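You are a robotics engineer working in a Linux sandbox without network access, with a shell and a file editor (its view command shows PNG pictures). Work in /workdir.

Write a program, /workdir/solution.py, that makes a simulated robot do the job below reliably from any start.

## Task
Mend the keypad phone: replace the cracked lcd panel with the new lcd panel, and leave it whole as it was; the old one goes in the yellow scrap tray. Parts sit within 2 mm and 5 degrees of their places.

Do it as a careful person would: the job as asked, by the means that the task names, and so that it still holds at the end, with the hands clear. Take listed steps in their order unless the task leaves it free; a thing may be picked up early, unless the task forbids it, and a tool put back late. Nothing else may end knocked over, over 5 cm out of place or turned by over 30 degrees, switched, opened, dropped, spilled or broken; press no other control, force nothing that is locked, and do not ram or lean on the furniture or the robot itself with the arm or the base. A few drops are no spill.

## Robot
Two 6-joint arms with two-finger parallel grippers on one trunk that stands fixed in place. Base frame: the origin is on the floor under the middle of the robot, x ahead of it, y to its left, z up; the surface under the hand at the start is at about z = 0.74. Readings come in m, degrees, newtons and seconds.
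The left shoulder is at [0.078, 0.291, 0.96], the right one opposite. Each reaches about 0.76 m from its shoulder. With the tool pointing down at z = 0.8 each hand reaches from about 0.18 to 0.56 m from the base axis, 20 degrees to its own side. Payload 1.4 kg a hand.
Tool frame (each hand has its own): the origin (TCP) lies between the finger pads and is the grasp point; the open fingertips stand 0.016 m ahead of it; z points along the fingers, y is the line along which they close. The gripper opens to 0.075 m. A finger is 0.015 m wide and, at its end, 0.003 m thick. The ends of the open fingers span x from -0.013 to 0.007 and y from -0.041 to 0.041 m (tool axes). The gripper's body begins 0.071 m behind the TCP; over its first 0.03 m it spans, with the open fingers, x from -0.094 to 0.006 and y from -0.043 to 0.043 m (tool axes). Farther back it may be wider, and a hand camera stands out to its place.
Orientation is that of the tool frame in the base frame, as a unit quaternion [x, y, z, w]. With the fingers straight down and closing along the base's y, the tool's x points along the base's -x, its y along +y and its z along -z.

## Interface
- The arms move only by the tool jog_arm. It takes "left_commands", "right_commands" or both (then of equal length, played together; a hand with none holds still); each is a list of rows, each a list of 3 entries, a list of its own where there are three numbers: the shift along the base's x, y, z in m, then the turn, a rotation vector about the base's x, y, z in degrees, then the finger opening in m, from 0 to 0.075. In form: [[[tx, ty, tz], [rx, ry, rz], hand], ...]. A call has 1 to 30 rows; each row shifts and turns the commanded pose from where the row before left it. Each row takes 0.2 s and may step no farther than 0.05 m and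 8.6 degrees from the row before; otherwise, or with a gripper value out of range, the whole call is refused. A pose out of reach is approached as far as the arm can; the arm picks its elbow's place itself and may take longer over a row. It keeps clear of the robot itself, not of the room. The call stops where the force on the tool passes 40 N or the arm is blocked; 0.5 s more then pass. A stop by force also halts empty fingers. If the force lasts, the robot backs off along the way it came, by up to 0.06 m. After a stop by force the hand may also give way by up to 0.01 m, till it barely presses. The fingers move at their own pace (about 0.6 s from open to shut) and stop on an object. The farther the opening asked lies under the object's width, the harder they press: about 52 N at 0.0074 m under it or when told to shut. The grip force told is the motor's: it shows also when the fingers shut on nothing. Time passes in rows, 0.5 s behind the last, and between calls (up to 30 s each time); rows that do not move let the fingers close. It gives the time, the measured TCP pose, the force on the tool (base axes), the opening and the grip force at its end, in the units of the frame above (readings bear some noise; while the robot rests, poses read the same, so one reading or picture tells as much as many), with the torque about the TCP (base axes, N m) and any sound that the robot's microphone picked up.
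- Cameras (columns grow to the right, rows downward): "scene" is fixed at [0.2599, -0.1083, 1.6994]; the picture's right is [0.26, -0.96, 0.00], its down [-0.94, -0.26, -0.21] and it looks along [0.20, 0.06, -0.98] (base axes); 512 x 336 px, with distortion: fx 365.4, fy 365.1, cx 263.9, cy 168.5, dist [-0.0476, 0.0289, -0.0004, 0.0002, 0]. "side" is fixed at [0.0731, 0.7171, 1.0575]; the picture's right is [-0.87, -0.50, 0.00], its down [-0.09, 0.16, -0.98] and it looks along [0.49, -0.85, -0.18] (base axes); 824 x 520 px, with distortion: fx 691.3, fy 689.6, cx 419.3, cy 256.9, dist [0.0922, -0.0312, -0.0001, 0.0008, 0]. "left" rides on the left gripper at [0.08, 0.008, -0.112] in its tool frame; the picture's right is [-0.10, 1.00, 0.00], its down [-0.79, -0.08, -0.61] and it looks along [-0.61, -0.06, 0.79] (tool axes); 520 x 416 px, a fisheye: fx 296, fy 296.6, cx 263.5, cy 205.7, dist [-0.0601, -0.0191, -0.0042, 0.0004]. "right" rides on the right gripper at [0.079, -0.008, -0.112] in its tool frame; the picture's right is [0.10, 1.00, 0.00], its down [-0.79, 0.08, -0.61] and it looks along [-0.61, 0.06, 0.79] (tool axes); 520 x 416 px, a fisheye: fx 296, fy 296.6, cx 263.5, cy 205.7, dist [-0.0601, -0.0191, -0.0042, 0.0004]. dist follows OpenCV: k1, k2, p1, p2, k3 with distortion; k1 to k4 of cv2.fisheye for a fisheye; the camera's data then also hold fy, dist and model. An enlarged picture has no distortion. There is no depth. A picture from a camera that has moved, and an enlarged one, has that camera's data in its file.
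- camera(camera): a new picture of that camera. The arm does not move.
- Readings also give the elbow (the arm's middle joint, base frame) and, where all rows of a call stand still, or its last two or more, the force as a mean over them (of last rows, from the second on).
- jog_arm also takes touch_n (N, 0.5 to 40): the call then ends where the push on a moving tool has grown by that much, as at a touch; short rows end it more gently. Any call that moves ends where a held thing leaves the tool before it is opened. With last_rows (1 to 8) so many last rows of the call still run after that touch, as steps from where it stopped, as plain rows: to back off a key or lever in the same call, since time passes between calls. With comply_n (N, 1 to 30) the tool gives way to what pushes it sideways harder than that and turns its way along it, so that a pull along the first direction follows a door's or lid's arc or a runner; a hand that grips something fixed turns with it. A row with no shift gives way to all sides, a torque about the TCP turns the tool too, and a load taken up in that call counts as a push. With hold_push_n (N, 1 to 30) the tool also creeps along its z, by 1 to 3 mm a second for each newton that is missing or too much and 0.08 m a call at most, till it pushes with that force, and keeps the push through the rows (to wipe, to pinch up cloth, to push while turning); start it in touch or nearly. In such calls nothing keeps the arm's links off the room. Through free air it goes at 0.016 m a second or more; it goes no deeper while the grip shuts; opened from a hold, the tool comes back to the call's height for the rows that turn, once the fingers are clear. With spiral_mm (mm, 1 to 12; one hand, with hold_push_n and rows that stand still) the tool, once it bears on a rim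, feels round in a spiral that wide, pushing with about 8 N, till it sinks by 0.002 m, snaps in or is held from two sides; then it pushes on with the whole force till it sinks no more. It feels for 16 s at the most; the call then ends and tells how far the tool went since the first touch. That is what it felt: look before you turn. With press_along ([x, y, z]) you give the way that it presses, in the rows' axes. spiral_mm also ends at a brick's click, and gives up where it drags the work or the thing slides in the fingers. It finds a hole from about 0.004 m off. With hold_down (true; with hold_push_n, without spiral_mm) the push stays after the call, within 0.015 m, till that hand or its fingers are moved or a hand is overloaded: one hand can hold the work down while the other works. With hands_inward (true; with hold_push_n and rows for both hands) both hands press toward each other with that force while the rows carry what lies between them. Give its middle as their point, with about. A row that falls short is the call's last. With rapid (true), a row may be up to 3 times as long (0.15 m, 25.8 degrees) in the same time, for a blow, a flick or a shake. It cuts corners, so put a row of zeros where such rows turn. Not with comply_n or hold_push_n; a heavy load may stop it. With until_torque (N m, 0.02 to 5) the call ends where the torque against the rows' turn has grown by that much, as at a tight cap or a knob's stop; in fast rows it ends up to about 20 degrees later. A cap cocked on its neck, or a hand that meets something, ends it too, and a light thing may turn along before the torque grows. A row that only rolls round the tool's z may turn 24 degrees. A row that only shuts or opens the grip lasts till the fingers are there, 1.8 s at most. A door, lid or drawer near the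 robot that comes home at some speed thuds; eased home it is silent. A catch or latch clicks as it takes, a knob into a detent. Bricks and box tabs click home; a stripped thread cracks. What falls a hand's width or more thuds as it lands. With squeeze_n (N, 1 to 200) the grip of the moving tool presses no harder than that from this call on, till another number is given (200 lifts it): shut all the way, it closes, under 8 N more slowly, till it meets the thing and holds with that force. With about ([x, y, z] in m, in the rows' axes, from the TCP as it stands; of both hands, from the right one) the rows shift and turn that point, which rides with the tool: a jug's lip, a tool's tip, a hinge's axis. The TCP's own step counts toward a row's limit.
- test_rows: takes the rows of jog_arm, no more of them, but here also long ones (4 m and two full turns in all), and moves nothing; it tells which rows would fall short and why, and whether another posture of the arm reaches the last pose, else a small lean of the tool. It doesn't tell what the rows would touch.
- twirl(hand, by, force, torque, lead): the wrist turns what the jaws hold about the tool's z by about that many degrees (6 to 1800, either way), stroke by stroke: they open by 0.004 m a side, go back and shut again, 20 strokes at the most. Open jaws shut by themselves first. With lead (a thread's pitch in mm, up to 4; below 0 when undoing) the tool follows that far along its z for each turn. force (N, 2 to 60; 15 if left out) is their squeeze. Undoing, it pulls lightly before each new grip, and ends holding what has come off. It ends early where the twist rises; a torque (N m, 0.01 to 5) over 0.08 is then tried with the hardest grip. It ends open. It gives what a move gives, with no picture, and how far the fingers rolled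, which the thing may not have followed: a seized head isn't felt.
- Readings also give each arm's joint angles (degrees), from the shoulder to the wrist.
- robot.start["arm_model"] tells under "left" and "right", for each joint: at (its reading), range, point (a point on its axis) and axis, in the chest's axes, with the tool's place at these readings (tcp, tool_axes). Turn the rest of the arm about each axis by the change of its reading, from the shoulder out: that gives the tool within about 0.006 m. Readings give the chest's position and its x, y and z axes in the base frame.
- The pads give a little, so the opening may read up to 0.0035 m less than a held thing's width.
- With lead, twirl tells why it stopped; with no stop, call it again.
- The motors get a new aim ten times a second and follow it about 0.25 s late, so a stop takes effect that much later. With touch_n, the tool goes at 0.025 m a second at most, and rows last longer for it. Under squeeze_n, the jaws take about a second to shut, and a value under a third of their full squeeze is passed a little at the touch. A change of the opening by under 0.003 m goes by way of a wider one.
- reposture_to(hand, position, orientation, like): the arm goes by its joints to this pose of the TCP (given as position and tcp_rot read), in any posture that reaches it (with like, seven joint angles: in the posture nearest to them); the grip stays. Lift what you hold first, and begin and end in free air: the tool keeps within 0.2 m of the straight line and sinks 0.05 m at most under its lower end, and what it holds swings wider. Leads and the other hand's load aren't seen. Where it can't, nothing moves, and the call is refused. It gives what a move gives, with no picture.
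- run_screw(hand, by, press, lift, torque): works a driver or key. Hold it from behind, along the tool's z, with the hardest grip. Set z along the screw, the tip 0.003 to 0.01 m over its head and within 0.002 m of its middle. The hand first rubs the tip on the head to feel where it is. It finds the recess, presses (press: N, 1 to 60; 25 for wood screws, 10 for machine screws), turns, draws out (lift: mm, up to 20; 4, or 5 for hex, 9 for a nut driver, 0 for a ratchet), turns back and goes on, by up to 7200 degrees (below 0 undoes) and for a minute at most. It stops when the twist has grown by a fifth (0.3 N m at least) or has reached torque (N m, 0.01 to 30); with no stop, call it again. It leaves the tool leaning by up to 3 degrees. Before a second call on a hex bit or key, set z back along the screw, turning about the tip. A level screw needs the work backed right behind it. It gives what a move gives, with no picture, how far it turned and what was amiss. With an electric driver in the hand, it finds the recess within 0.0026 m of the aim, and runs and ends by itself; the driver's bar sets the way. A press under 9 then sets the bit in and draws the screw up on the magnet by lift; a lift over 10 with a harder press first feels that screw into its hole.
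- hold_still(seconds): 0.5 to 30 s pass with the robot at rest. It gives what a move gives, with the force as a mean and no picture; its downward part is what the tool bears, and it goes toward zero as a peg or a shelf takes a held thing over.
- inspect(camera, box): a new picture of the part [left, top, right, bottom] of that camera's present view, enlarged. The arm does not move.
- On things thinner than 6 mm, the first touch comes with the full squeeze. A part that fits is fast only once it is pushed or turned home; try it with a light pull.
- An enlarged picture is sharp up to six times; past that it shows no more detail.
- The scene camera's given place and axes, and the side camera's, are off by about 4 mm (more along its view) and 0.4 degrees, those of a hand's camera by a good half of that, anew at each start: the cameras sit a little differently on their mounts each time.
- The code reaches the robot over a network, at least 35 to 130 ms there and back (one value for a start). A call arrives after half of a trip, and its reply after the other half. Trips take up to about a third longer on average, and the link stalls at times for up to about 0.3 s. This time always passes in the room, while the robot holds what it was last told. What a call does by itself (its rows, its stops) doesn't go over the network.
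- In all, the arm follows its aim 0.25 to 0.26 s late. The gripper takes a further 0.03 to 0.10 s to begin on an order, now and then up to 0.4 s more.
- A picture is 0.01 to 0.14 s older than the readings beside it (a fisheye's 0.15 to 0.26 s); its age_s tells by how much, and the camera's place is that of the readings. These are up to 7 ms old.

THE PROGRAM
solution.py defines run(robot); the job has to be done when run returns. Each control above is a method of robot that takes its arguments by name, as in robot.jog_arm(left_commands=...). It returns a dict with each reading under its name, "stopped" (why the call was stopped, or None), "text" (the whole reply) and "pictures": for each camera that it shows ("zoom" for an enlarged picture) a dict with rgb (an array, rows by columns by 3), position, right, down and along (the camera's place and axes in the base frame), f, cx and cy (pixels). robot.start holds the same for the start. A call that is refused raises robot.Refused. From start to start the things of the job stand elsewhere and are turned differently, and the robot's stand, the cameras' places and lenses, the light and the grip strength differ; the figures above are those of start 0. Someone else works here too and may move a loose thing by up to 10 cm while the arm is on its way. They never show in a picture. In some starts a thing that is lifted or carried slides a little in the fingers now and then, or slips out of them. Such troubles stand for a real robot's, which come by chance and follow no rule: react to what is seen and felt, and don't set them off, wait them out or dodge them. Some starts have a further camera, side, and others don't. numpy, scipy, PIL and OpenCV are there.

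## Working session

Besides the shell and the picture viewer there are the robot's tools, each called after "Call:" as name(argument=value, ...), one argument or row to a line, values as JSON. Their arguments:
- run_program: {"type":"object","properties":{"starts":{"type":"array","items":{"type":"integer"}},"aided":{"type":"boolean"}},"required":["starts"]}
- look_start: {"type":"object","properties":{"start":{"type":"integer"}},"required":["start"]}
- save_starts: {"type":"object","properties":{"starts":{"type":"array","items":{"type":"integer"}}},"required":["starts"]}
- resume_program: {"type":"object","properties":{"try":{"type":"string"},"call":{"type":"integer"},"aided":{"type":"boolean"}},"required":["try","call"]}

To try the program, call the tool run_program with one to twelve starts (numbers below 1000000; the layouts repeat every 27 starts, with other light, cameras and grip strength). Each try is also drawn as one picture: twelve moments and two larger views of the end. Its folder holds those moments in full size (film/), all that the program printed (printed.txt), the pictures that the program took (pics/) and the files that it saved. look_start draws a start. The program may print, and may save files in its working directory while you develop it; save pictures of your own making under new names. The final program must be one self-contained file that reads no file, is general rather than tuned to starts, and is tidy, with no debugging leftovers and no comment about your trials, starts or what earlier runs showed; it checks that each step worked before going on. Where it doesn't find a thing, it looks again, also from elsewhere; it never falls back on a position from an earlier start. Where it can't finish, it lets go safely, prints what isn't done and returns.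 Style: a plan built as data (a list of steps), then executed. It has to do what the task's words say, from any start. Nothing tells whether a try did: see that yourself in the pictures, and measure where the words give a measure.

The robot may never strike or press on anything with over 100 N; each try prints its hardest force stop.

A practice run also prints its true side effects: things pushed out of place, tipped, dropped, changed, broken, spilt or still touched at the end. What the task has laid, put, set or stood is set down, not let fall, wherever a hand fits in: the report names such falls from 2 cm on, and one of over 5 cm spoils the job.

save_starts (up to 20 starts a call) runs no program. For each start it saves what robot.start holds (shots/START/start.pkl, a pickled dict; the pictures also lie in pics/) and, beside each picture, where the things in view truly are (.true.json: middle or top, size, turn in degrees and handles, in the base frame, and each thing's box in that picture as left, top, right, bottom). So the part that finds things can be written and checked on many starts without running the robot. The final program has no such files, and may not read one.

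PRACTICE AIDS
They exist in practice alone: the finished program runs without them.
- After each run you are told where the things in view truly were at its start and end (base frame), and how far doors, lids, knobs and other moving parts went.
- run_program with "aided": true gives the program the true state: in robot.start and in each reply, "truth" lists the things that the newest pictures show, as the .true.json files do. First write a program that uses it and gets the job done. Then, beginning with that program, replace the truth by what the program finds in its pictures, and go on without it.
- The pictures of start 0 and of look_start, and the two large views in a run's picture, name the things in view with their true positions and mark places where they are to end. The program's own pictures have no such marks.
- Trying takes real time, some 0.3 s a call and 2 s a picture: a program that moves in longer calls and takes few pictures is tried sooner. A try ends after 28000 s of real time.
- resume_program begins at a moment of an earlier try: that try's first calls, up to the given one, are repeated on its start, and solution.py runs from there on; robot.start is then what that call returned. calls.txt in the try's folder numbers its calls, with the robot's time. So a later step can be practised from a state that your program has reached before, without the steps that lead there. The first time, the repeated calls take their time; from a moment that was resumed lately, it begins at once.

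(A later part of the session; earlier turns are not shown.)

```bash
cd /workdir && cat src/c_shapes.py src/d_arm.py
```

```text
# ---------------------------------------------------------------- shapes (mm)
# The holder's frame stands on the bench under the middle of the phone: x across it, y toward the keypad end.

HOLDER = Shape(rectangle((-33.55, 33.55), (-87.55, 87.55), 8, 5.8, 5, slack=0.5)
               + rectangle((-13, 13), (-70, -58), 25.9, pitch=2.5, sides="swe")
               + rectangle((-13, 13), (58, 70), 25.9, pitch=2.5, sides="nwe")
               + circle(-25, -78, 9.8, 4) + circle(25, -78, 9.8, 4) + circle(-25, 78, 9.8, 4) + circle(25, 78, 9.8, 4),
               [((-24.3, -57.3, 23), (24.3, 57.3, 26.5)), ((-12.8, -69.8, 9), (12.8, 69.8, 25.5)), ((-7, -88, 12), (7, -70, 28))])
STACK = Shape(rectangle((-24, 24), (-57, 57), 39.56, 7.3), [((-24.2, -57.2, 27), (24.2, 57.2, 39.4))])
BOARD = Shape(rectangle((-21.2, 21.2), (-54.4, 54.4), 30, 4.5, slack=0.3)
              + rectangle((-14.05, 11.9), (-4.7, 10.15), 31, pitch=2.5, slack=0.3)
              + rectangle((-17.05, 16.8), (14.3, 44.1), 31, pitch=3, slack=0.3) + ellipse(0, -38, 34.2, 8.05, 5.55, 20),
              [((-21.2, -54.4, 28.8), (21.2, 54.4, 29.8))])
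KEYPAD = Shape(rectangle((-17.97, 17.97), (4.16, 46.16), 27.95, slack=0.2))
FRONT = Shape(rectangle((-24, 24), (-57, 57), 26.4, 7.3, slack=0.05))
PANEL = Shape(rectangle((-17.52, 17.52), (-23, 23), 3.1, pitch=2.5) + rectangle((-10.05, 10.05), (11, 23), 3.1, pitch=2, sides="swe", slack=1),
              [((-17.5, -23, 0), (17.5, 23, 3))])
PANEL_SEAT = shift(0, -23.88, 25.45)

# A finger's outline as its hand's camera sees it: (tool x, distance outside the opening, tool z), from the tool's end.
FINGER_LINES = (((4.0, 0.18, 0), (-3.0, 0.18, 0), 4), ((-7.7, 0.18, -3.25), (-16.7, 0.15, -13.5), 8),
                ((6.35, 3.15, -3.15), (6.25, 7.2, -26), 10), ((6.4, 8.7, -30.9), (6.5, 12.9, -41.1), 8),
                ((6.1, 1.2, -0.2), (6.1, 2.0, -0.2), 3))
TCP_TO_TIP = shift(z=16)


def finger_shape(opening):
    points, along = [], []
    for side, (start, end, count) in itertools.product((-1, 1), FINGER_LINES):
        start, end = (np.array([x, side * (opening / 2 + out), z]) for x, out, z in (start, end))
        points += list(np.linspace(start, end, count))
        along += [(end - start) / np.linalg.norm(end - start)] * count
    return Shape(Outline(points, along, np.zeros((len(points), 3)), 1.0))


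def hand_blocks(tip, opening):
    """Boxes round the fingers and the gripper's body."""
    blocks = [(tip, (-110, -60, -130), (9, 60, -72))]
    for side, (back, thick, low, high) in itertools.product(
            (-1, 1), ((-12, 5, -7, 1), (-21, 7, -17, -7), (-33, 10, -30, -17), (-55, 16, -45, -30), (-95, 26, -75, -45))):
        ys = sorted((side * (opening / 2 - 0.7), side * (opening / 2 + thick)))
        blocks.append((tip, (back, ys[0], low), (7.5, ys[1], high)))
    return blocks


# ---------------------------------------------------------------- the arms

class Trouble(Exception):
    """A step did not work."""


JOINTS = [0, 1, 3, 4, 5, 6]
LAG = np.array([0.45, 1.5, 1.0, 0.8, 1.0, 0.6])
BREAKAWAY = np.array([0.9, 2.7, 1.6, 1.4, 1.4, 1.1])
STIFFNESS = np.array([1400, 1400, 1400, 175, 175, 175])
PULSE_GAIN = np.array([0.5, 1.0, 0.8, 0.6, 0.5, 0.5])
PULSE_SCATTER = np.array([0.04, 0.25, 0.12, 0.1, 0.06, 0.06])


class Arm:
    """One arm. Poses are those of the point between the fingertips, corrected by what the camera has shown."""

    def __init__(self, robot, side):
        self.robot, self.side = robot, side
        start = robot.start
        model = start["arm_model"][side]
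        chest = frame(np.array(start["chest position"]) * 1000, np.array(start["chest axes"]).T)
        self.home = np.array(model["at"])[JOINTS]
        self.limits = np.array(model["range"])[JOINTS]
        self.pivots = carry(chest, np.array(model["point"])[JOINTS] * 1000)
        axes = np.array(model["axis"])[JOINTS] @ chest[:3, :3].T
        self.axes = axes / np.linalg.norm(axes, axis=1)[:, None]
        self.home_tip = chest @ frame(np.array(model["tcp"]) * 1000, squared(np.array(model["tool_axes"]).T)) @ TCP_TO_TIP
        self.lens = Picture(start["pictures"][side])
        self.mount = inverse(self.home_tip) @ self.lens.pose
        self.offsets = np.zeros(6)
        self.breakaway = {1: BREAKAWAY.copy(), -1: BREAKAWAY.copy()}
        self.sag = np.zeros(6)
        self.read(start)
        self.aim = self.joints.copy()
        self.opening = self.width

    def forward(self, joints):
        """The tip's pose and its change with each joint."""
        pose, pivots, axes = np.eye(4), [], []
        for pivot, axis, angle in zip(self.pivots, self.axes, joints - self.home):
            pivots.append(carry(pose, pivot))
            axes.append(pose[:3, :3] @ axis)
            rotation = turn(axis * angle)
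            pose = pose @ frame(pivot - rotation @ pivot, rotation)
        pose = pose @ self.home_tip
        return pose, np.vstack([np.radians(np.cross(axes, pose[:3, 3] - np.array(pivots))).T, np.array(axes).T])

    def solve(self, goal, joints=None, margin=0.5):
        """Joint readings that bring the tip to goal, and by how many mm they miss it."""
        joints = (self.joints if joints is None else joints).copy()
        weights = np.array([1, 1, 1, 5, 5, 5])
        for _ in range(40):
            pose, slopes = self.forward(joints + self.offsets)
            error = gap(goal, pose) * weights
            slopes = slopes * weights[:, None]
            step = np.linalg.solve(slopes.T @ slopes + 0.02 * np.eye(6), slopes.T @ error)
            step *= min(1, 20 / (np.abs(step).max() + 1e-9))
            before, joints = joints, np.clip(joints + step, self.limits[:, 0] + margin, self.limits[:, 1] - margin)
            if np.abs(joints - before).max() < 1e-3:
                break
        return joints, np.linalg.norm(error)

    def read(self, reply):
        side = self.side
        coarse = np.array(reply[side + "_joint angles"])[JOINTS]
        tip = frame(np.array(reply[side + "_position"]) * 1000,
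                    Rotation.from_quat(reply[side + "_tcp_rot"]).as_matrix()) @ TCP_TO_TIP
        pose, slopes = self.forward(coarse)
        weights = np.array([10, 10, 10, 17, 17, 17])
        system = np.vstack([slopes * weights[:, None], 35 * np.eye(6)])
        self.joints = coarse + np.linalg.lstsq(system, np.r_[gap(tip, pose) * weights, np.zeros(6)], rcond=None)[0]
        self.width = reply[side + "_gripper_width"] * 1000
        self.force = np.array(reply[side + "_contact_force"])
        self.reply, self.moved = reply, True

    @property
    def tip(self):
        return self.forward(self.joints + self.offsets)[0]

    def is_really_at(self, tip):
        for _ in range(3):
            pose, slopes = self.forward(self.joints + self.offsets)
            self.offsets = self.offsets + np.linalg.solve(slopes.T @ slopes + 1e-3 * np.eye(6), slopes.T @ gap(tip, pose))

    def look(self, points=None, margin=12):
        """A picture from the hand's camera, enlarged round the points."""
        self.lens.pose = self.tip @ self.mount
        time.sleep(0.25 * self.moved)
        self.moved = False
        if points is None:
            return Picture(self.robot.camera(camera=self.side)["pictures"][self.side], self.lens.pose)
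        reply = self.robot.inspect(camera=self.side, box=self.lens.box_round(points, margin))
        return Picture(reply["pictures"]["zoom"], self.lens.pose)

    def blocks(self):
        return hand_blocks(self.tip, self.width)

    def play(self, aims, **options):
        """Sends joint aims as rows, one each."""
        to_tcp = inverse(TCP_TO_TIP)
        poses = [self.forward(aim)[0] @ to_tcp for aim in (self.aim, *aims)]
        steps = [gap(after, before) for before, after in zip(poses, poses[1:])]
        rows = [[(step[:3] / 1000).tolist(), step[3:].tolist(), float(np.clip(self.opening, 0, 75)) / 1000] for step in steps]
        for first in range(0, len(rows), 30):
            self.read(self.robot.jog_arm(**{self.side + "_commands": rows[first:first + 30]}, **options))
            self.aim = aims[min(first + 30, len(rows)) - 1]
            if self.reply["stopped"]:
                break
        return self.reply["stopped"]

    def grip(self, opening, rows=1, **options):
        self.opening = opening
        return self.play([self.aim] * rows, **options)

    def go(self, *goals, pace=25.0, **options):
        """Straight lines through the goals; the joints' friction is allowed for on the way."""
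        pose, joints, aims = self.tip, self.joints, []
        lag = np.clip(self.aim + self.sag - self.joints, -LAG, LAG)
        for goal in goals:
            way = gap(goal, pose)
            count = int(max(np.linalg.norm(way[:3]) / pace, np.linalg.norm(way[3:]) / 5)) + 1
            for part in np.arange(1, count + 1) / count:
                before, (joints, _) = joints, self.solve(moved(pose, way * part), joints)
                lag = np.clip(lag + 3 * (joints - before), -LAG, LAG)
                aims.append(joints + lag - self.sag)
            pose = goal
        aims += [aims[-1], joints - self.sag]
        return self.play(aims, rapid=True, **options)

    def strain(self, force):
        """How far the joints' aims must lie ahead of them for the tip to push with that force (N)."""
        return np.degrees(self.forward(self.joints)[1][:3].T @ np.array(force, float)) / STIFFNESS

    def pulse(self, steps):
        """Moves stuck joints by small steps with a short push past their breakaway."""
        before, signs = self.joints, np.sign(steps).astype(int)
        known = np.where(signs > 0, self.breakaway[1], self.breakaway[-1])
        rest = before - self.sag
        self.play([rest + signs * known + steps / PULSE_GAIN, rest + steps], rapid=True)
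        done = self.joints - before
        for joint, sign in enumerate(signs):
            if sign:
                short = sign * (steps[joint] - done[joint]) / PULSE_GAIN[joint]
                stuck = sign * done[joint] < 0.3 * abs(steps[joint])
                change = np.clip(0.5 * short, -0.4, 0.3) + 0.04 * BREAKAWAY[joint] * stuck
                self.breakaway[sign][joint] = np.clip(known[joint] + change, 0.4 * BREAKAWAY[joint], 2 * BREAKAWAY[joint])
        return done

    def settle(self, goal, within, point=(0, 0, 0), tries=12):
        """Pulses the joints till the tip is at goal. within bounds the error of a point that rides with the tip."""
        within, rider = np.array(within, float), shift(*point)
        for _ in range(tries):
            pose, slopes = self.forward(self.joints + self.offsets)
            lever = pose[:3, :3] @ np.array(point, float)
            slopes[:3] += np.radians(np.cross(slopes[3:].T, lever)).T
            error, slopes = gap(goal @ rider, pose @ rider) / within, slopes / within[:, None]
            if np.abs(error).max() < 1:
                return True
            effect = (slopes ** 2).sum(0)
            plans = []
            for chosen in itertools.product((False, True), repeat=6):
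                chosen = np.array(chosen)
                if chosen.any():
                    used = slopes[:, chosen]
                    steps = np.zeros(6)
                    steps[chosen] = np.linalg.solve(used.T @ used + np.diag(0.01 * effect[chosen]), used.T @ error)
                    scatter = (effect * (PULSE_SCATTER ** 2 * chosen + (0.2 * steps) ** 2)).sum()
                    plans.append((((error - slopes @ steps) ** 2).sum() + 0.3 * scatter, tuple(steps)))
            steps = np.array(min(plans)[1])
            done = self.pulse(steps * min(1, 0.8 / np.abs(steps).max()))
            trace2("   pulse", error * within, steps, done)
        return False

    def find_fingers(self):
        """Corrects the camera's place on the hand from the outline of the fingers."""
        fingers, tip = finger_shape(self.width), self.tip
        picture = self.look(carry(tip, fingers.outline.points), 18)
        fit = locate(picture, fingers, tip, 8, lifts=(0, -3, 3), doubt=(10, 10, 10, 0.1, 0.1, 0.1), keep=6, enough=0.9)
        trace("fingers", self.side, fit.share, gap(inverse(tip) @ fit.pose, np.eye(4)), fit.spread)
        if fit.share > 0.7:
            self.mount = inverse(fit.pose) @ picture.pose
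        return fit.share > 0.7
```

```bash
cd /workdir && cat dev/devtools.py dev/ehead.py dev/off.py dev/e8.py; cat dump.py mont.py
```

```text
import pickle as _pk, os as _os
np.set_printoptions(precision=2,suppress=True,linewidth=200,floatmode='fixed')
_TF=[]
def trace(*a):
    if not _TF: _TF.append(open('trace.txt','w'))
    print(*[round(float(x),2) if isinstance(x,(float,np.floating)) else x for x in a],flush=True,file=_TF[0])
_TG=[]
def trace2(*a):
    if not _TG: _TG.append(open('trace2.txt','w'))
    print(*a,flush=True,file=_TG[0])
class Recorder:
    def __init__(s,robot): s.r=robot; s.start=robot.start; s.Refused=robot.Refused; s.log=[]; s.n=0; s.arms={}; s.states={}; s.extra={}
    def keep(s): s.states[s.n]=_pk.dumps(({k:{a:b for a,b in arm_state(v).items() if a!='reply'} for k,v in s.arms.items()},s.extra))
    def __getattr__(s,name):
        def f(**kw):
            s.keep()
            r=getattr(s.r,name)(**kw); s.n+=1
            s.log.append((name,kw,{k:v for k,v in r.items() if k!='pictures'}))
            if r.get('stopped') or r.get('sound') or 'sound' in r['text']: trace('  [call %d]'%s.n,r.get('stopped'),[l for l in r['text'].split('\n') if 'sound' in l])
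            return r
        return f
SNAPS={}
def snap(tag,picture,**more):
    SNAPS[tag]=dict(vars(picture),**more)
    cv2.imwrite(tag+'.png',picture.rgb[...,::-1])
def save_all(rec,**state):
    rec.keep(); _pk.dump(dict(start=rec.start,log=rec.log,snaps=SNAPS,states=rec.states,**state),open('log.pkl','wb'))
def arm_state(a): return {k:v for k,v in vars(a).items() if k not in('robot','lens')}
def restore(a,st):
    for k in ('mount','offsets','breakaway','sag','aim','opening'): setattr(a,k,st[k])

def resume_state(run,name='L'):
    return _pk.load(open('/workdir/runs/%s/log.pkl'%run,'rb'))[name]
def show(a,tag=''): trace(tag,'n',a.robot.n,'tip',a.tip[:3,3],'aim-q',a.aim-a.joints,'F',a.force,'w',a.width,a.reply[a.side+'_grip_force'])

def resume(robot,run,call):
    import glob
    d=_pk.load(open(glob.glob('/workdir/runs/%s*/log.pkl'%run)[0],'rb')); robot.start=d['start']; robot.n=call
    arms,extra=_pk.loads(d['states'][call]); robot.extra.update(extra); out=[]
    for k,side in (('L','left'),('R','right')):
        a=Arm(robot,side); a.__dict__.update(arms.get(k,{})); robot.arms[k]=a; out.append(a)
    return out
def run(robot):
    rec=Recorder(robot); st=rec.arms
    try: main(rec,st)
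    finally: save_all(rec,**{k:arm_state(v) for k,v in st.items()})
F=shift(530,92,740)
def sync(L,tag,span=5,shape=HOLDER,blocks=()):
    p=L.look(carry(F,corners((-36,-90,0),(36,90,30))))
    fit=locate(p,shape,F,span,lifts=(0,-8,8) if span>8 else (0,),blocks=L.blocks()+list(blocks))
    t=L.tip
    if fit.share>0.7: L.is_really_at(F@inverse(fit.pose)@t)
    p.pose=L.tip@L.mount; snap(tag,p,tip=L.tip,width=L.width)
    trace(tag,fit.share,fit.count,'corr',gap(L.tip,t),'sp',fit.spread)
    assert fit.share>0.7
def zoom(L,tag,lo,hi,M=None):
    p=L.look(carry(F if M is None else M,corners(lo,hi)),4); snap(tag,p,tip=L.tip,width=L.width)
def fixed(robot,cam,tag,lo,hi,M=None):
    P=Picture(START['pictures'][cam]); p=Picture(robot.inspect(camera=cam,box=P.box_round(carry(F if M is None else M,corners(lo,hi)),5))['pictures']['zoom']); snap(tag,p)
START=_pk.load(open('/workdir/shots/0/start.pkl','rb'))
FINE=(0.4,0.4,0.7,0.6,0.8,0.4)
MID=(0.8,1.5,1.0,1.0,1.2,0.7)
OPEN=HOLDER+KEYPAD+FRONT
def both(L,tag,part,held,base=OPEN,seat=PANEL_SEAT,hi=50):
    p=L.look(carry(F,corners((-36,-90,0),(36,hi,30))),4); t=L.tip
    g=locate(p,part,t@held,3,blocks=L.blocks())
    f=locate(p,base,F,5,blocks=L.blocks()+part.blocks(g.pose))
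    assert f.share>0.7 and g.share>0.7,(f.share,g.share)
    L.is_really_at(F@inverse(f.pose)@t); p.pose=L.tip@L.mount; snap(tag,p,tip=L.tip,width=L.width)
    held=inverse(t)@g.pose
    trace(tag,'n',L.robot.n,f.share,g.share,'corr',gap(L.tip,t),'PART',gap(L.tip@held,F@seat),'held',held[:3,3])
    return held
import sys,pickle,json,glob
sys.path.insert(0,'/workdir/dev'); sys.path.insert(0,'/workdir')
from core import *
from mont import mont
def start(s): return pickle.load(open(f'/workdir/shots/{s}/start.pkl','rb'))
def things(s):
    th={}
    for f in glob.glob(f'/workdir/shots/{s}/pics/*.true.json'):
        for t in json.load(open(f))['things']: th[t['name']]=t
    return th
def log(run):
    g=sorted(glob.glob(f'/workdir/runs/{run}*/log.pkl')); return pickle.load(open(g[0],'rb'))
def pic(d):
    p=Picture.__new__(Picture); p.__dict__.update(d); return p
def snaps(run): return {k:pic(v) for k,v in log(run)['snaps'].items()}
def ortho(p,M,z,xr,yr,res=0.1,gain=1,tick=5,label=''):
    "view of the plane z of the frame M; columns along +y, rows along +x"
    X,Y=np.meshgrid(np.arange(xr[0],xr[1],res),np.arange(yr[0],yr[1],res),indexing='ij')
    u=p.project(carry(M,np.c_[X.ravel(),Y.ravel(),np.full(X.size,z)])).reshape(*X.shape,2).astype(np.float32)
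    im=cv2.remap(p.rgb[...,::-1],u[...,0],u[...,1],cv2.INTER_CUBIC)
    if gain!=1: im=(255*(im/255.)**(1/gain)).astype(np.uint8)
    im=np.ascontiguousarray(im); st=max(1,tick//5)
    for y in range(int(np.ceil(yr[0])),int(yr[1])):
        if y%st: continue
        c=int(round((y-yr[0])/res)); cv2.line(im,(c,0),(c,12 if y%tick==0 else 5),(0,255,255),1)
        if y%tick==0: cv2.putText(im,str(y),(c-8,24),0,.38,(0,255,255),1)
    for x in range(int(np.ceil(xr[0])),int(xr[1])):
        if x%st: continue
        c=int(round((x-xr[0])/res)); cv2.line(im,(0,c),(12 if x%tick==0 else 5,c),(0,255,255),1)
        if x%tick==0: cv2.putText(im,str(x),(14,c+4),0,.38,(0,255,255),1)
    if label: cv2.putText(im,label,(40,im.shape[0]-8),0,.5,(255,0,255),1)
    return im
def draw(p,P,col=(0,255,0),sc=2,im=None,gain=1):
    if im is None:
        im=cv2.resize(p.rgb[...,::-1],None,fx=sc,fy=sc,interpolation=cv2.INTER_CUBIC)
        if gain!=1: im=(255*(im/255.)**(1/gain)).astype(np.uint8)
    for u in p.project(P):
        if np.abs(u).max()<5000: cv2.circle(im,tuple(np.round(((u+.5)*sc-.5)*16).astype(int)),18,col,-1,cv2.LINE_AA,4)
    return im
def out(ims,cols,sc=1,name='m'): cv2.imwrite(f'/workdir/v/{name}.jpg',mont(ims,cols,sc),[1,92])
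F0=shift(530,92,740)
from scipy.optimize import least_squares
def shapefit(S,Ms,model,s0,free,rngs=(8,5,3,2,2),blocks=lambda k:(),refine=(),own=lambda s:()):
    "S: name->Picture, Ms: name->pose of the model. Fits shape parameters (and poses named in refine)."
    s=dict(s0); Ms=dict(Ms); groups=sorted(set(refine.values())) if refine else []
    for rng in rngs:
        obs={}
        for k,M in Ms.items():
            p=S[k]; o=model(s).at(M); eye=p.pose[:3,3]; sight=eye-o.points
            facing=(sight*o.outward).sum(1)/np.linalg.norm(sight,axis=1); u=p.project(o.points)
            bl=list(blocks(k))+[(M,a,b) for a,b in own(s)]+(hand_blocks(p.tip,getattr(p,'width',75)) if hasattr(p,'tip') else [])
            ok=(facing<o.slack)&p.holds(u,6)&~screened(eye,o.points,bl)
            t=p.project(o.points+0.05*o.along)-u; n=t[:,::-1]*(1,-1)/(np.linalg.norm(t,axis=1)[:,None]+1e-9)
            off,st=find_edges(p,u,n,rng); ok&=st>2.5
            obs[k]=((u+n*off[:,None])[ok],n[ok],ok)
        def res(x):
            t=dict(s); t.update(zip(free,x)); P=model(t).points; r=[]
            for k,M in Ms.items():
                e,n,ok=obs[k]
                if k in refine: i=groups.index(refine[k]); M=M@nudged(x[len(free)+6*i:len(free)+6*i+6])
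                if ok.any(): r.append(((S[k].project(carry(M,P[ok]))-e)*n).sum(1))
            r.append(0.1*(x[:len(free)]-[s0[f] for f in free])); r.append(x[len(free):]*0.3)
            return np.concatenate(r)
        o=least_squares(res,np.r_[[s[f] for f in free],np.zeros(6*len(groups))],loss='cauchy',f_scale=max(0.4,rng/5),max_nfev=20)
        s.update(zip(free,o.x))
        for k in refine:
            i=groups.index(refine[k]); Ms[k]=Ms[k]@nudged(o.x[len(free)+6*i:len(free)+6*i+6])
    print({f:round(float(s[f]),2) for f in free},'med',round(np.median(np.abs(o.fun)),2),len(o.fun))
    return s,Ms
def main(robot,st):
    L,R=resume(robot,'016',128)
    L.play([L.aim])
    held=inverse(pointing((0,-24,26),270,5))@PANEL_SEAT@shift(0,0,0)
    held[:3,3]=(-0.28,0.02,0.5)
    e=np.eye(6)
    for i,(dx,dy,dw) in enumerate([(1.8,1.5,0),(2.5,0.8,0.5),(1.2,2.4,-0.5),(2.5,2.5,0),(1,0.8,0.3)]):
        T=F@shift(dx,dy,4.5)@PANEL_SEAT@spin(2.3,-2.2,dw)
        L.go(shift(z=3)@T@inverse(held),pace=4)
        for k in range(3):
            L.settle(T@inverse(held),(0.6,0.6,1,0.5,0.5,0.4),held[:3,3],tries=6); held=both(L,'h%d%d'%(i,k),PANEL,held)
            if (np.abs(gap(T,L.tip@held))<(0.8,0.8,1.2,.8,.8,0.5)).all(): break
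        q0=L.joints; side=L.strain((-1,-1,0))
        L.play([q0+e[1]*1.9,q0+e[1]*2.2,q0+e[1]*2.2]); held=both(L,' touch%d'%i,PANEL,held)
        L.play([q0+e[1]*2.2+side*f for f in (1,1.5,2,2.5,2.5)]); held=both(L,' push%d'%i,PANEL,held)
        a=q0+side*2.5
        L.play([a+e[1]*d+e[5]*w for d,w in ((2.8,0),(3.2,0.8),(3.2,1.5),(3.2,0),(3.5,-.8),(3.5,-1.5),(3.5,0),(3.8,.8),(3.8,1.5),(3.8,0),(4,-1.5),(4,0))]); held=both(L,' twist%d'%i,PANEL,held); show(L)
        fixed(robot,'side','s%d'%i,(-25,-52,24),(10,4,32))
        L.play([L.joints]); L.go(shift(z=9)@L.tip,pace=3)
import json,pickle,glob,sys
for s in range(27):
    d=pickle.load(open(f'shots/{s}/start.pkl','rb'))
    th={}
    for f in glob.glob(f'shots/{s}/pics/*.true.json'):
        for t in json.load(open(f))['things']:
            th[t['name']]=t
    print('==',s,list(d['pictures']),d['left_position'],d['right_position'],d['chest position'], d['pictures']['scene']['position'], d['pictures']['scene']['rgb'].shape, d['pictures']['scene']['f'],d['pictures']['left']['f'],d['pictures']['left']['rgb'].shape)
    for n,t in th.items():
        print('    ',n,t.get('centre',t.get('top')),t['size'],t['yaw'],t.get('foot_top_z'))
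import sys,pickle,numpy as np,cv2
def mont(ims,cols,scale=1.0):
    h=max(i.shape[0] for i in ims); w=max(i.shape[1] for i in ims)
    rows=(len(ims)+cols-1)//cols
    M=np.zeros((rows*h,cols*w,3),np.uint8)
    for k,i in enumerate(ims):
        M[k//cols*h:k//cols*h+i.shape[0],k%cols*w:k%cols*w+i.shape[1]]=i
    if scale!=1: M=cv2.resize(M,None,fx=scale,fy=scale,interpolation=cv2.INTER_AREA if scale<1 else cv2.INTER_CUBIC)
    return M
if __name__=='__main__':
    out=sys.argv[1]; cols=int(sys.argv[2]); sc=float(sys.argv[3])
    ims=[]
    for f in sys.argv[4:]:
        i=cv2.imread(f)
        if i is None: continue
        cv2.putText(i,f[-28:],(3,14),0,0.45,(0,255,255),1); ims.append(i)
    cv2.imwrite(out,mont(ims,cols,sc))
```

```bash
cd /workdir && python3 dump.py | grep -v "^==" | awk '{$1=$1};1' | grep -iE "new lcd|tray|stand" | paste - - - 2>/dev/null | cut -c1-260 | head -40; python3 dump.py | head -24 | cut -c1-220; ls runs; cat runs/018_start0/trace.txt | cut -c1-200
```

```text
new lcd panel [0.549, -0.059, 0.742] [0.046, 0.035, 0.003] -57.0 [0.74, 0.743]	scrap tray [0.396, 0.026, 0.744] [0.104, 0.084] 2.0 None	yellow scrap tray [0.396, 0.026, 0.752] [0.11, 0.09, 0.024] 2.0 [0.74, 0.764]
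new lcd panel [0.468, -0.131, 0.75] [0.046, 0.035, 0.003] -103.0 [0.748, 0.751]	scrap tray [0.592, -0.108, 0.744] [0.104, 0.084] 59.0 None	yellow scrap tray [0.592, -0.108, 0.752] [0.11, 0.09, 0.024] 59.0 [0.74, 0.764]
new lcd panel [0.456, -0.069, 0.742] [0.046, 0.035, 0.003] -82.0 [0.74, 0.745]	scrap tray [0.584, -0.059, 0.744] [0.104, 0.084] -77.0 None	yellow scrap tray [0.584, -0.059, 0.752] [0.11, 0.09, 0.024] -77.0 [0.74, 0.764]
new lcd panel [0.536, -0.062, 0.742] [0.046, 0.035, 0.003] -72.0 [0.74, 0.743]	scrap tray [0.661, -0.038, 0.744] [0.104, 0.084] -92.0 None	new lcd panel [0.48, -0.13, 0.742] [0.046, 0.035, 0.003] -124.0 [0.74, 0.743]
scrap tray [0.606, -0.06, 0.744] [0.104, 0.084] -74.0 None	yellow scrap tray [0.606, -0.06, 0.752] [0.11, 0.09, 0.024] -74.0 [0.74, 0.764]	new lcd panel [0.448, -0.032, 0.747] [0.046, 0.035, 0.003] -66.0 [0.74, 0.755]
scrap tray [0.592, -0.082, 0.744] [0.104, 0.084] -121.0 None	yellow scrap tray [0.592, -0.082, 0.752] [0.11, 0.09, 0.024] -121.0 [0.74, 0.764]	new lcd panel [0.605, -0.087, 0.742] [0.046, 0.035, 0.003] -107.0 [0.74, 0.743]
scrap tray [0.641, 0.025, 0.744] [0.104, 0.084] -21.0 None	yellow scrap tray [0.641, 0.025, 0.752] [0.11, 0.09, 0.024] -21.0 [0.74, 0.764]	new lcd panel [0.449, -0.165, 0.742] [0.046, 0.035, 0.003] -117.0 [0.74, 0.745]
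scrap tray [0.575, -0.15, 0.744] [0.104, 0.084] -133.0 None	yellow scrap tray [0.575, -0.15, 0.752] [0.11, 0.09, 0.024] -133.0 [0.74, 0.764]	new lcd panel [0.422, -0.123, 0.742] [0.046, 0.035, 0.003] -74.0 [0.74, 0.743]
scrap tray [0.602, -0.131, 0.744] [0.104, 0.084] -60.0 None	yellow scrap tray [0.602, -0.131, 0.752] [0.11, 0.09, 0.024] -60.0 [0.74, 0.764]	new lcd panel [0.455, -0.026, 0.742] [0.046, 0.035, 0.003] -98.0 [0.74, 0.743]
scrap tray [0.337, -0.03, 0.744] [0.104, 0.084] -74.0 None	yellow scrap tray [0.337, -0.03, 0.752] [0.11, 0.09, 0.024] -74.0 [0.74, 0.764]	new lcd panel [0.397, -0.042, 0.742] [0.046, 0.035, 0.003] -91.0 [0.74, 0.743]
scrap tray [0.606, -0.113, 0.744] [0.104, 0.084] -152.0 None	yellow scrap tray [0.606, -0.113, 0.752] [0.11, 0.09, 0.024] -152.0 [0.74, 0.764]	new lcd panel [0.595, -0.139, 0.742] [0.046, 0.035, 0.003] -88.0 [0.74, 0.743]
scrap tray [0.42, 0.016, 0.744] [0.104, 0.084] -28.0 None	yellow scrap tray [0.42, 0.016, 0.752] [0.11, 0.09, 0.024] -28.0 [0.74, 0.764]	new lcd panel [0.47, -0.089, 0.742] [0.046, 0.035, 0.003] -102.0 [0.74, 0.743]
scrap tray [0.604, -0.053, 0.744] [0.104, 0.084] -97.0 None	yellow scrap tray [0.604, -0.053, 0.752] [0.11, 0.09, 0.024] -97.0 [0.74, 0.764]	new lcd panel [0.506, -0.023, 0.742] [0.046, 0.035, 0.003] -77.0 [0.74, 0.743]
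scrap tray [0.624, -0.035, 0.744] [0.104, 0.084] -63.0 None	yellow scrap tray [0.624, -0.035, 0.752] [0.11, 0.09, 0.024] -63.0 [0.74, 0.764]	new lcd panel [0.448, -0.047, 0.742] [0.046, 0.035, 0.003] -57.0 [0.74, 0.743]
scrap tray [0.575, -0.107, 0.744] [0.104, 0.084] -96.0 None	yellow scrap tray [0.575, -0.107, 0.752] [0.11, 0.09, 0.024] -96.0 [0.74, 0.764]	new lcd panel [0.442, 0.072, 0.742] [0.046, 0.035, 0.003] -106.0 [0.74, 0.743]
scrap tray [0.646, 0.013, 0.744] [0.104, 0.084] -92.0 None	yellow scrap tray [0.646, 0.013, 0.752] [0.11, 0.09, 0.024] -92.0 [0.74, 0.764]	new lcd panel [0.43, -0.149, 0.742] [0.046, 0.035, 0.003] -105.0 [0.74, 0.743]
scrap tray [0.571, -0.118, 0.744] [0.104, 0.084] -65.0 None	yellow scrap tray [0.571, -0.118, 0.752] [0.11, 0.09, 0.024] -65.0 [0.74, 0.764]	new lcd panel [0.437, -0.04, 0.742] [0.046, 0.035, 0.003] -60.0 [0.74, 0.743]
scrap tray [0.612, -0.168, 0.744] [0.104, 0.084] -79.0 None	yellow scrap tray [0.612, -0.168, 0.752] [0.11, 0.09, 0.024] -79.0 [0.74, 0.764]	new lcd panel [0.609, -0.138, 0.742] [0.046, 0.035, 0.003] -80.0 [0.74, 0.743]
scrap tray [0.369, 0.008, 0.744] [0.104, 0.084] 17.0 None	yellow scrap tray [0.369, 0.008, 0.752] [0.11, 0.09, 0.024] 17.0 [0.74, 0.764]	new lcd panel [0.41, -0.064, 0.742] [0.046, 0.035, 0.003] -101.0 [0.74, 0.743]
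scrap tray [0.595, -0.143, 0.744] [0.104, 0.084] -108.0 None	yellow scrap tray [0.595, -0.143, 0.752] [0.11, 0.09, 0.024] -108.0 [0.74, 0.764]	new lcd panel [0.42, -0.043, 0.742] [0.046, 0.035, 0.003] -91.0 [0.74, 0.743]
scrap tray [0.575, -0.122, 0.744] [0.104, 0.084] 118.0 None	yellow scrap tray [0.575, -0.122, 0.752] [0.11, 0.09, 0.024] 118.0 [0.74, 0.764]	new lcd panel [0.585, -0.036, 0.742] [0.046, 0.035, 0.003] -111.0 [0.74, 0.743]
scrap tray [0.391, 0.053, 0.744] [0.104, 0.084] 24.0 None	yellow scrap tray [0.391, 0.053, 0.752] [0.11, 0.09, 0.024] 24.0 [0.74, 0.764]	new lcd panel [0.534, -0.025, 0.742] [0.046, 0.035, 0.003] -53.0 [0.74, 0.743]
scrap tray [0.387, 0.174, 0.744] [0.104, 0.084] -116.0 None	yellow scrap tray [0.387, 0.174, 0.752] [0.11, 0.09, 0.024] -116.0 [0.74, 0.764]	new lcd panel [0.391, 0.053, 0.742] [0.046, 0.035, 0.003] -107.0 [0.74, 0.743]
scrap tray [0.582, -0.082, 0.744] [0.104, 0.084] -71.0 None	yellow scrap tray [0.582, -0.082, 0.752] [0.11, 0.09, 0.024] -71.0 [0.74, 0.764]	new lcd panel [0.441, -0.026, 0.742] [0.046, 0.035, 0.003] -120.0 [0.74, 0.743]
scrap tray [0.606, -0.141, 0.744] [0.104, 0.084] -113.0 None	yellow scrap tray [0.606, -0.141, 0.752] [0.11, 0.09, 0.024] -113.0 [0.74, 0.764]	new lcd panel [0.437, -0.108, 0.742] [0.046, 0.035, 0.003] -123.0 [0.74, 0.743]
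scrap tray [0.583, -0.141, 0.744] [0.104, 0.084] -76.0 None	yellow scrap tray [0.583, -0.141, 0.752] [0.11, 0.09, 0.024] -76.0 [0.74, 0.764]	new lcd panel [0.503, -0.207, 0.742] [0.046, 0.035, 0.003] -66.0 [0.74, 0.743]
scrap tray [0.614, -0.092, 0.744] [0.104, 0.084] -94.0 None	yellow scrap tray [0.614, -0.092, 0.752] [0.11, 0.09, 0.024] -94.0 [0.74, 0.764]	
== 0 ['scene', 'right', 'left', 'side'] [0.2995, 0.1498, 0.9612] [0.3216, -0.0846, 0.9616] [0.0, 0.0, 0.96] [ 0.2599 -0.1083  1.6994] (336, 512, 3) 365.4 296.0 (416, 520, 3)
     new lcd panel [0.549, -0.059, 0.742] [0.046, 0.035, 0.003] -57.0 [0.74, 0.743]
     front housing [0.53, 0.092, 0.768] [0.114, 0.048, 0.008] -90.0 [0.764, 0.772]
     rear housing [0.53, 0.092, 0.772] [0.114, 0.048, 0.011] -90.0 [0.767, 0.778]
     red back cover [0.53, 0.092, 0.777] [0.114, 0.048, 0.006] -90.0 [0.774, 0.78]
     scrap tray [0.396, 0.026, 0.744] [0.104, 0.084] 2.0 None
     yellow scrap tray [0.396, 0.026, 0.752] [0.11, 0.09, 0.024] 2.0 [0.74, 0.764]
     purple cell [0.505, -0.383, 0.772] [0.018, 0.018, 0.065] 51.0 [0.74, 0.805]
     blue control board [0.59, -0.308, 0.755] [0.106, 0.043, 0.014] -92.0 [0.748, 0.762]
== 1 ['scene', 'right', 'left', 'side'] [0.3134, 0.1126, 0.9838] [0.2905, -0.1629, 0.9956] [-0.0001, -0.0002, 0.96] [ 0.2218 -0.0272  1.6626] (336, 512, 3) 387.0 296.0 (416, 520, 3)
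     new lcd panel [0.468, -0.131, 0.75] [0.046, 0.035, 0.003] -103.0 [0.748, 0.751]
     front housing [0.53, 0.042, 0.768] [0.114, 0.048, 0.008] -90.0 [0.764, 0.772]
     rear housing [0.53, 0.042, 0.772] [0.114, 0.048, 0.011] -90.0 [0.767, 0.778]
     red back cover [0.53, 0.042, 0.777] [0.114, 0.048, 0.006] -90.0 [0.774, 0.78]
     scrap tray [0.592, -0.108, 0.744] [0.104, 0.084] 59.0 None
     purple cell [0.505, -0.433, 0.772] [0.018, 0.018, 0.065] 51.0 [0.74, 0.805]
     yellow scrap tray [0.592, -0.108, 0.752] [0.11, 0.09, 0.024] 59.0 [0.74, 0.764]
     blue control board [0.59, -0.358, 0.755] [0.106, 0.043, 0.014] -92.0 [0.748, 0.762]
== 2 ['scene', 'right', 'left', 'side'] [0.3423, 0.194, 0.9616] [0.2604, -0.0711, 0.9845] [-0.0, -0.0, 0.96] [ 0.2424 -0.1577  1.6579] (336, 512, 3) 364.4 296.0 (416, 520, 3)
     new lcd panel [0.456, -0.069, 0.742] [0.046, 0.035, 0.003] -82.0 [0.74, 0.745]
     front housing [0.53, 0.142, 0.768] [0.114, 0.048, 0.008] -90.0 [0.764, 0.772]
     rear housing [0.53, 0.142, 0.772] [0.114, 0.048, 0.011] -90.0 [0.767, 0.778]
     red back cover [0.53, 0.142, 0.777] [0.114, 0.048, 0.006] -90.0 [0.774, 0.78]
     scrap tray [0.584, -0.059, 0.744] [0.104, 0.084] -77.0 None
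003_start0
004_start0
005_start0
006_start0
007_start0
008_start0
009_start0
010_start0
011_start0
012_start0
013_start0
014_start0
015_start0
016_start0
017_start0
018_start0
h00 n 137 0.93 0.93 corr [-0.88 -0.21 -1.92  0.46  0.06 -0.11] PART [ 1.39  2.74  2.46 -2.57 -2.29 -0.24] held [-1.40 -0.01  0.79]
h01 n 144 0.88 0.96 corr [ 0.50 -0.41  0.12 -0.06 -0.01 -0.03] PART [ 2.03  0.06  6.11  4.50 -3.16  0.26] held [-0.18  0.04  0.25]
h02 n 148 0.94 0.93 corr [-0.25 -0.20  0.14  0.06 -0.01 -0.05] PART [ 1.60  1.23  5.09  2.54 -1.98 -0.11] held [-0.20  0.05  0.26]
 touch0 n 150 0.93 0.96 corr [ 0.21  0.10  0.90 -0.02 -0.06  0.02] PART [ 1.27  1.33  4.38  2.60 -1.52 -0.07] held [-0.17  0.06  0.23]
 push0 n 152 0.91 0.98 corr [ 2.91  2.27  0.11  0.07 -0.39  0.37] PART [-0.33 -0.15  2.83  1.97 -1.49 -0.14] held [-0.23  0.02  0.28]
 twist0 n 154 0.93 0.95 corr [ 0.37  0.12  1.13 -0.02 -0.08  0.04] PART [-0.23  0.76  0.17 -1.97 -1.48 -0.14] held [-1.28 -0.02  0.52]
 n 154 tip [529.74  67.60 766.15] aim-q [ 0.97  3.16  0.69  1.64 -2.40 -0.62] F [-2.20  4.90  6.50] w 34.1 12.6
h10 n 165 0.81 0.85 corr [-2.61 -2.71 -1.83 -0.17  0.53 -0.38] PART [ 4.07 -6.60  6.86  1.05 -3.67  0.18] held [-0.31  0.04  0.14]
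h11 n 172 0.9 0.91 corr [ 0.45  1.06 -0.39  0.19  0.10  0.10] PART [ 0.29  3.50  1.79  3.09 -0.57  0.63] held [-0.06  0.06 -0.36]
h12 n 179 0.85 0.82 corr [-0.40 -1.48 -0.19  0.07 -0.17 -0.21] PART [ 4.81  0.72  2.98  3.28 -4.97  0.02] held [-0.67 -0.01 -0.25]
 touch1 n 181 0.86 0.76 corr [ 0.34  0.95  1.13 -0.07 -0.06  0.12] PART [ 4.75  0.37  3.01  3.91 -5.61 -0.01] held [-0.33 -0.05 -0.36]
 push1 n 183 0.86 0.89 corr [ 2.78  2.09  0.46  0.21 -0.37  0.33] PART [ 3.75 -0.85  2.72  2.70 -1.91  0.23] held [-0.15  0.02 -0.25]
 twist1 n 185 0.85 0.91 corr [-0.67  0.44  0.77 -0.03  0.12  0.03] PART [ 3.60 -1.03  1.90  0.44 -2.00  0.38] held [-0.01  0.00 -0.54]
 n 185 tip [533.62  67.11 766.81] aim-q [ 0.90  3.28  1.21  1.29 -2.74 -0.55] F [2.30 1.70 8.20] w 34.1 12.4
h20 n 192 0.89 0.82 corr [-1.90 -1.85 -2.35 -0.23  0.42 -0.20] PART [-0.13  0.29  2.45  2.79 -5.92 -0.58] held [-0.11 -0.03 -0.74]
h21 n 199 0.91 0.98 corr [ 0.42 -0.24 -0.00  0.18 -0.02  0.00] PART [ 0.68  3.38  4.85 -1.77 -0.69 -0.30] held [-1.36 -0.01  0.12]
h22 n 206 0.88 1.0 corr [-0.31  0.58 -0.39 -0.00  0.15 -0.04] PART [ 0.15  4.10  2.75  1.68 -1.71 -0.38] held [-1.37  0.02  0.04]
 touch2 n 208 0.89 1.0 corr [ 0.58 -0.43  1.65 -0.10 -0.24  0.01] PART [-0.15  4.11  2.08  1.78 -1.05 -0.36] held [-1.31  0.04 -0.03]
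 push2 n 210 0.88 1.0 corr [ 2.68  1.77 -0.08  0.13 -0.37  0.17] PART [-0.12  4.18  1.92  1.61 -1.75 -0.41] held [-1.42  0.03  0.09]
 twist2 n 212 0.87 1.0 corr [ 0.02  0.02  1.08  0.02 -0.00  0.07] PART [-0.19  2.99  1.82  1.52 -0.48 -0.27] held [-1.29  0.01 -0.08]
 n 212 tip [529.82  69.84 767.01] aim-q [ 1.07  3.54  0.67  1.39 -2.90 -0.61] F [0.60 3.20 6.30] w 34.1 12.1
h30 n 223 0.9 0.84 corr [-3.60 -1.33 -2.26 -0.26  0.32 -0.31] PART [-2.08 -0.23  3.44 -0.06 -5.40 -0.32] held [-0.51  0.02 -0.59]
h31 n 230 0.9 0.93 corr [ 0.88 -0.79  0.07  0.13  0.18 -0.03] PART [ 3.06  1.61  4.15 -1.42 -1.69 -0.15] held [-1.27  0.05 -0.27]
h32 n 237 0.89 0.98 corr [-0.40  0.43 -0.24 -0.05 -0.05  0.04] PART [ 3.42  1.07  7.58  0.47 -3.44  0.53] held [-0.08 -0.06 -2.10]
 touch3 n 239 0.9 0.96 corr [ 0.76  0.07  1.32 -0.02 -0.20  0.01] PART [ 2.46  3.21  3.30  1.91 -3.75 -0.16] held [-1.38  0.03 -0.07]
 push3 n 241 0.89 1.0 corr [ 2.47  1.45  0.40  0.06 -0.49  0.14] PART [ 2.03  2.76  3.32  1.64 -3.68 -0.10] held [-1.41  0.03 -0.06]
 twist3 n 243 0.88 0.96 corr [-0.87  0.56  0.43  0.10  0.14  0.02] PART [ 0.63  0.60  3.18  2.07 -1.76 -0.14] held [-1.00  0.07 -0.44]
 n 243 tip [530.74  67.83 768.01] aim-q [ 0.98  3.38  0.66  1.22 -2.64 -0.43] F [4.40 0.60 7.30] w 34.0 12.0
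h40 n 254 0.9 0.96 corr [-2.44 -1.48 -2.03 -0.21  0.47 -0.21] PART [-0.42  0.76  3.37  1.85 -2.40  0.18] held [-1.14  0.06 -0.31]
h41 n 261 0.89 0.96 corr [-0.15 -0.85 -0.10 -0.04 -0.09 -0.02] PART [ 0.28  1.36  3.40  1.69 -3.48  0.26] held [-1.31  0.03 -0.13]
h42 n 268 0.89 0.96 corr [-0.42  0.40  0.01 -0.04  0.20  0.03] PART [-0.91  0.22  4.59  1.04 -3.38  0.18] held [-1.37  0.03 -0.06]
 touch4 n 270 0.91 0.96 corr [ 0.41  0.02  1.20  0.02 -0.16 -0.02] PART [-0.97 -0.04  4.58  0.99 -2.70  0.22] held [-1.19  0.05 -0.31]
 push4 n 272 0.91 0.93 corr [ 2.40  1.88  0.22  0.19 -0.39  0.22] PART [-1.89 -1.78  4.91  2.02 -0.72  0.49] held [-0.54  0.10 -0.99]
 twist4 n 274 0.9 0.89 corr [ 0.01  0.30  0.90  0.05 -0.08  0.03] PART [-2.16 -1.36  3.45  0.74 -5.08  0.26] held [-0.81  0.00 -0.44]
 n 274 tip [527.89  66.05 768.32] aim-q [ 1.07  3.54  0.65  1.20 -2.67 -0.63] F [2.20 1.70 7.60] w 34.1 11.9Traceback (most recent call last):
  File "/workdir/dump.py", line 10, in <module>
    print('    ',n,t.get('centre',t.get('top')),t['size'],t['yaw'],t.get('foot_top_z'))
    ~~~~~^^^^^^^^^^^^^^^^^^^^^^^^^^^^^^^^^^^^^^^^^^^^^^^^^^^^^^^^^^^^^^^^^^^^^^^^^^^^^^
BrokenPipeError: [Errno 32] Broken pipe
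```

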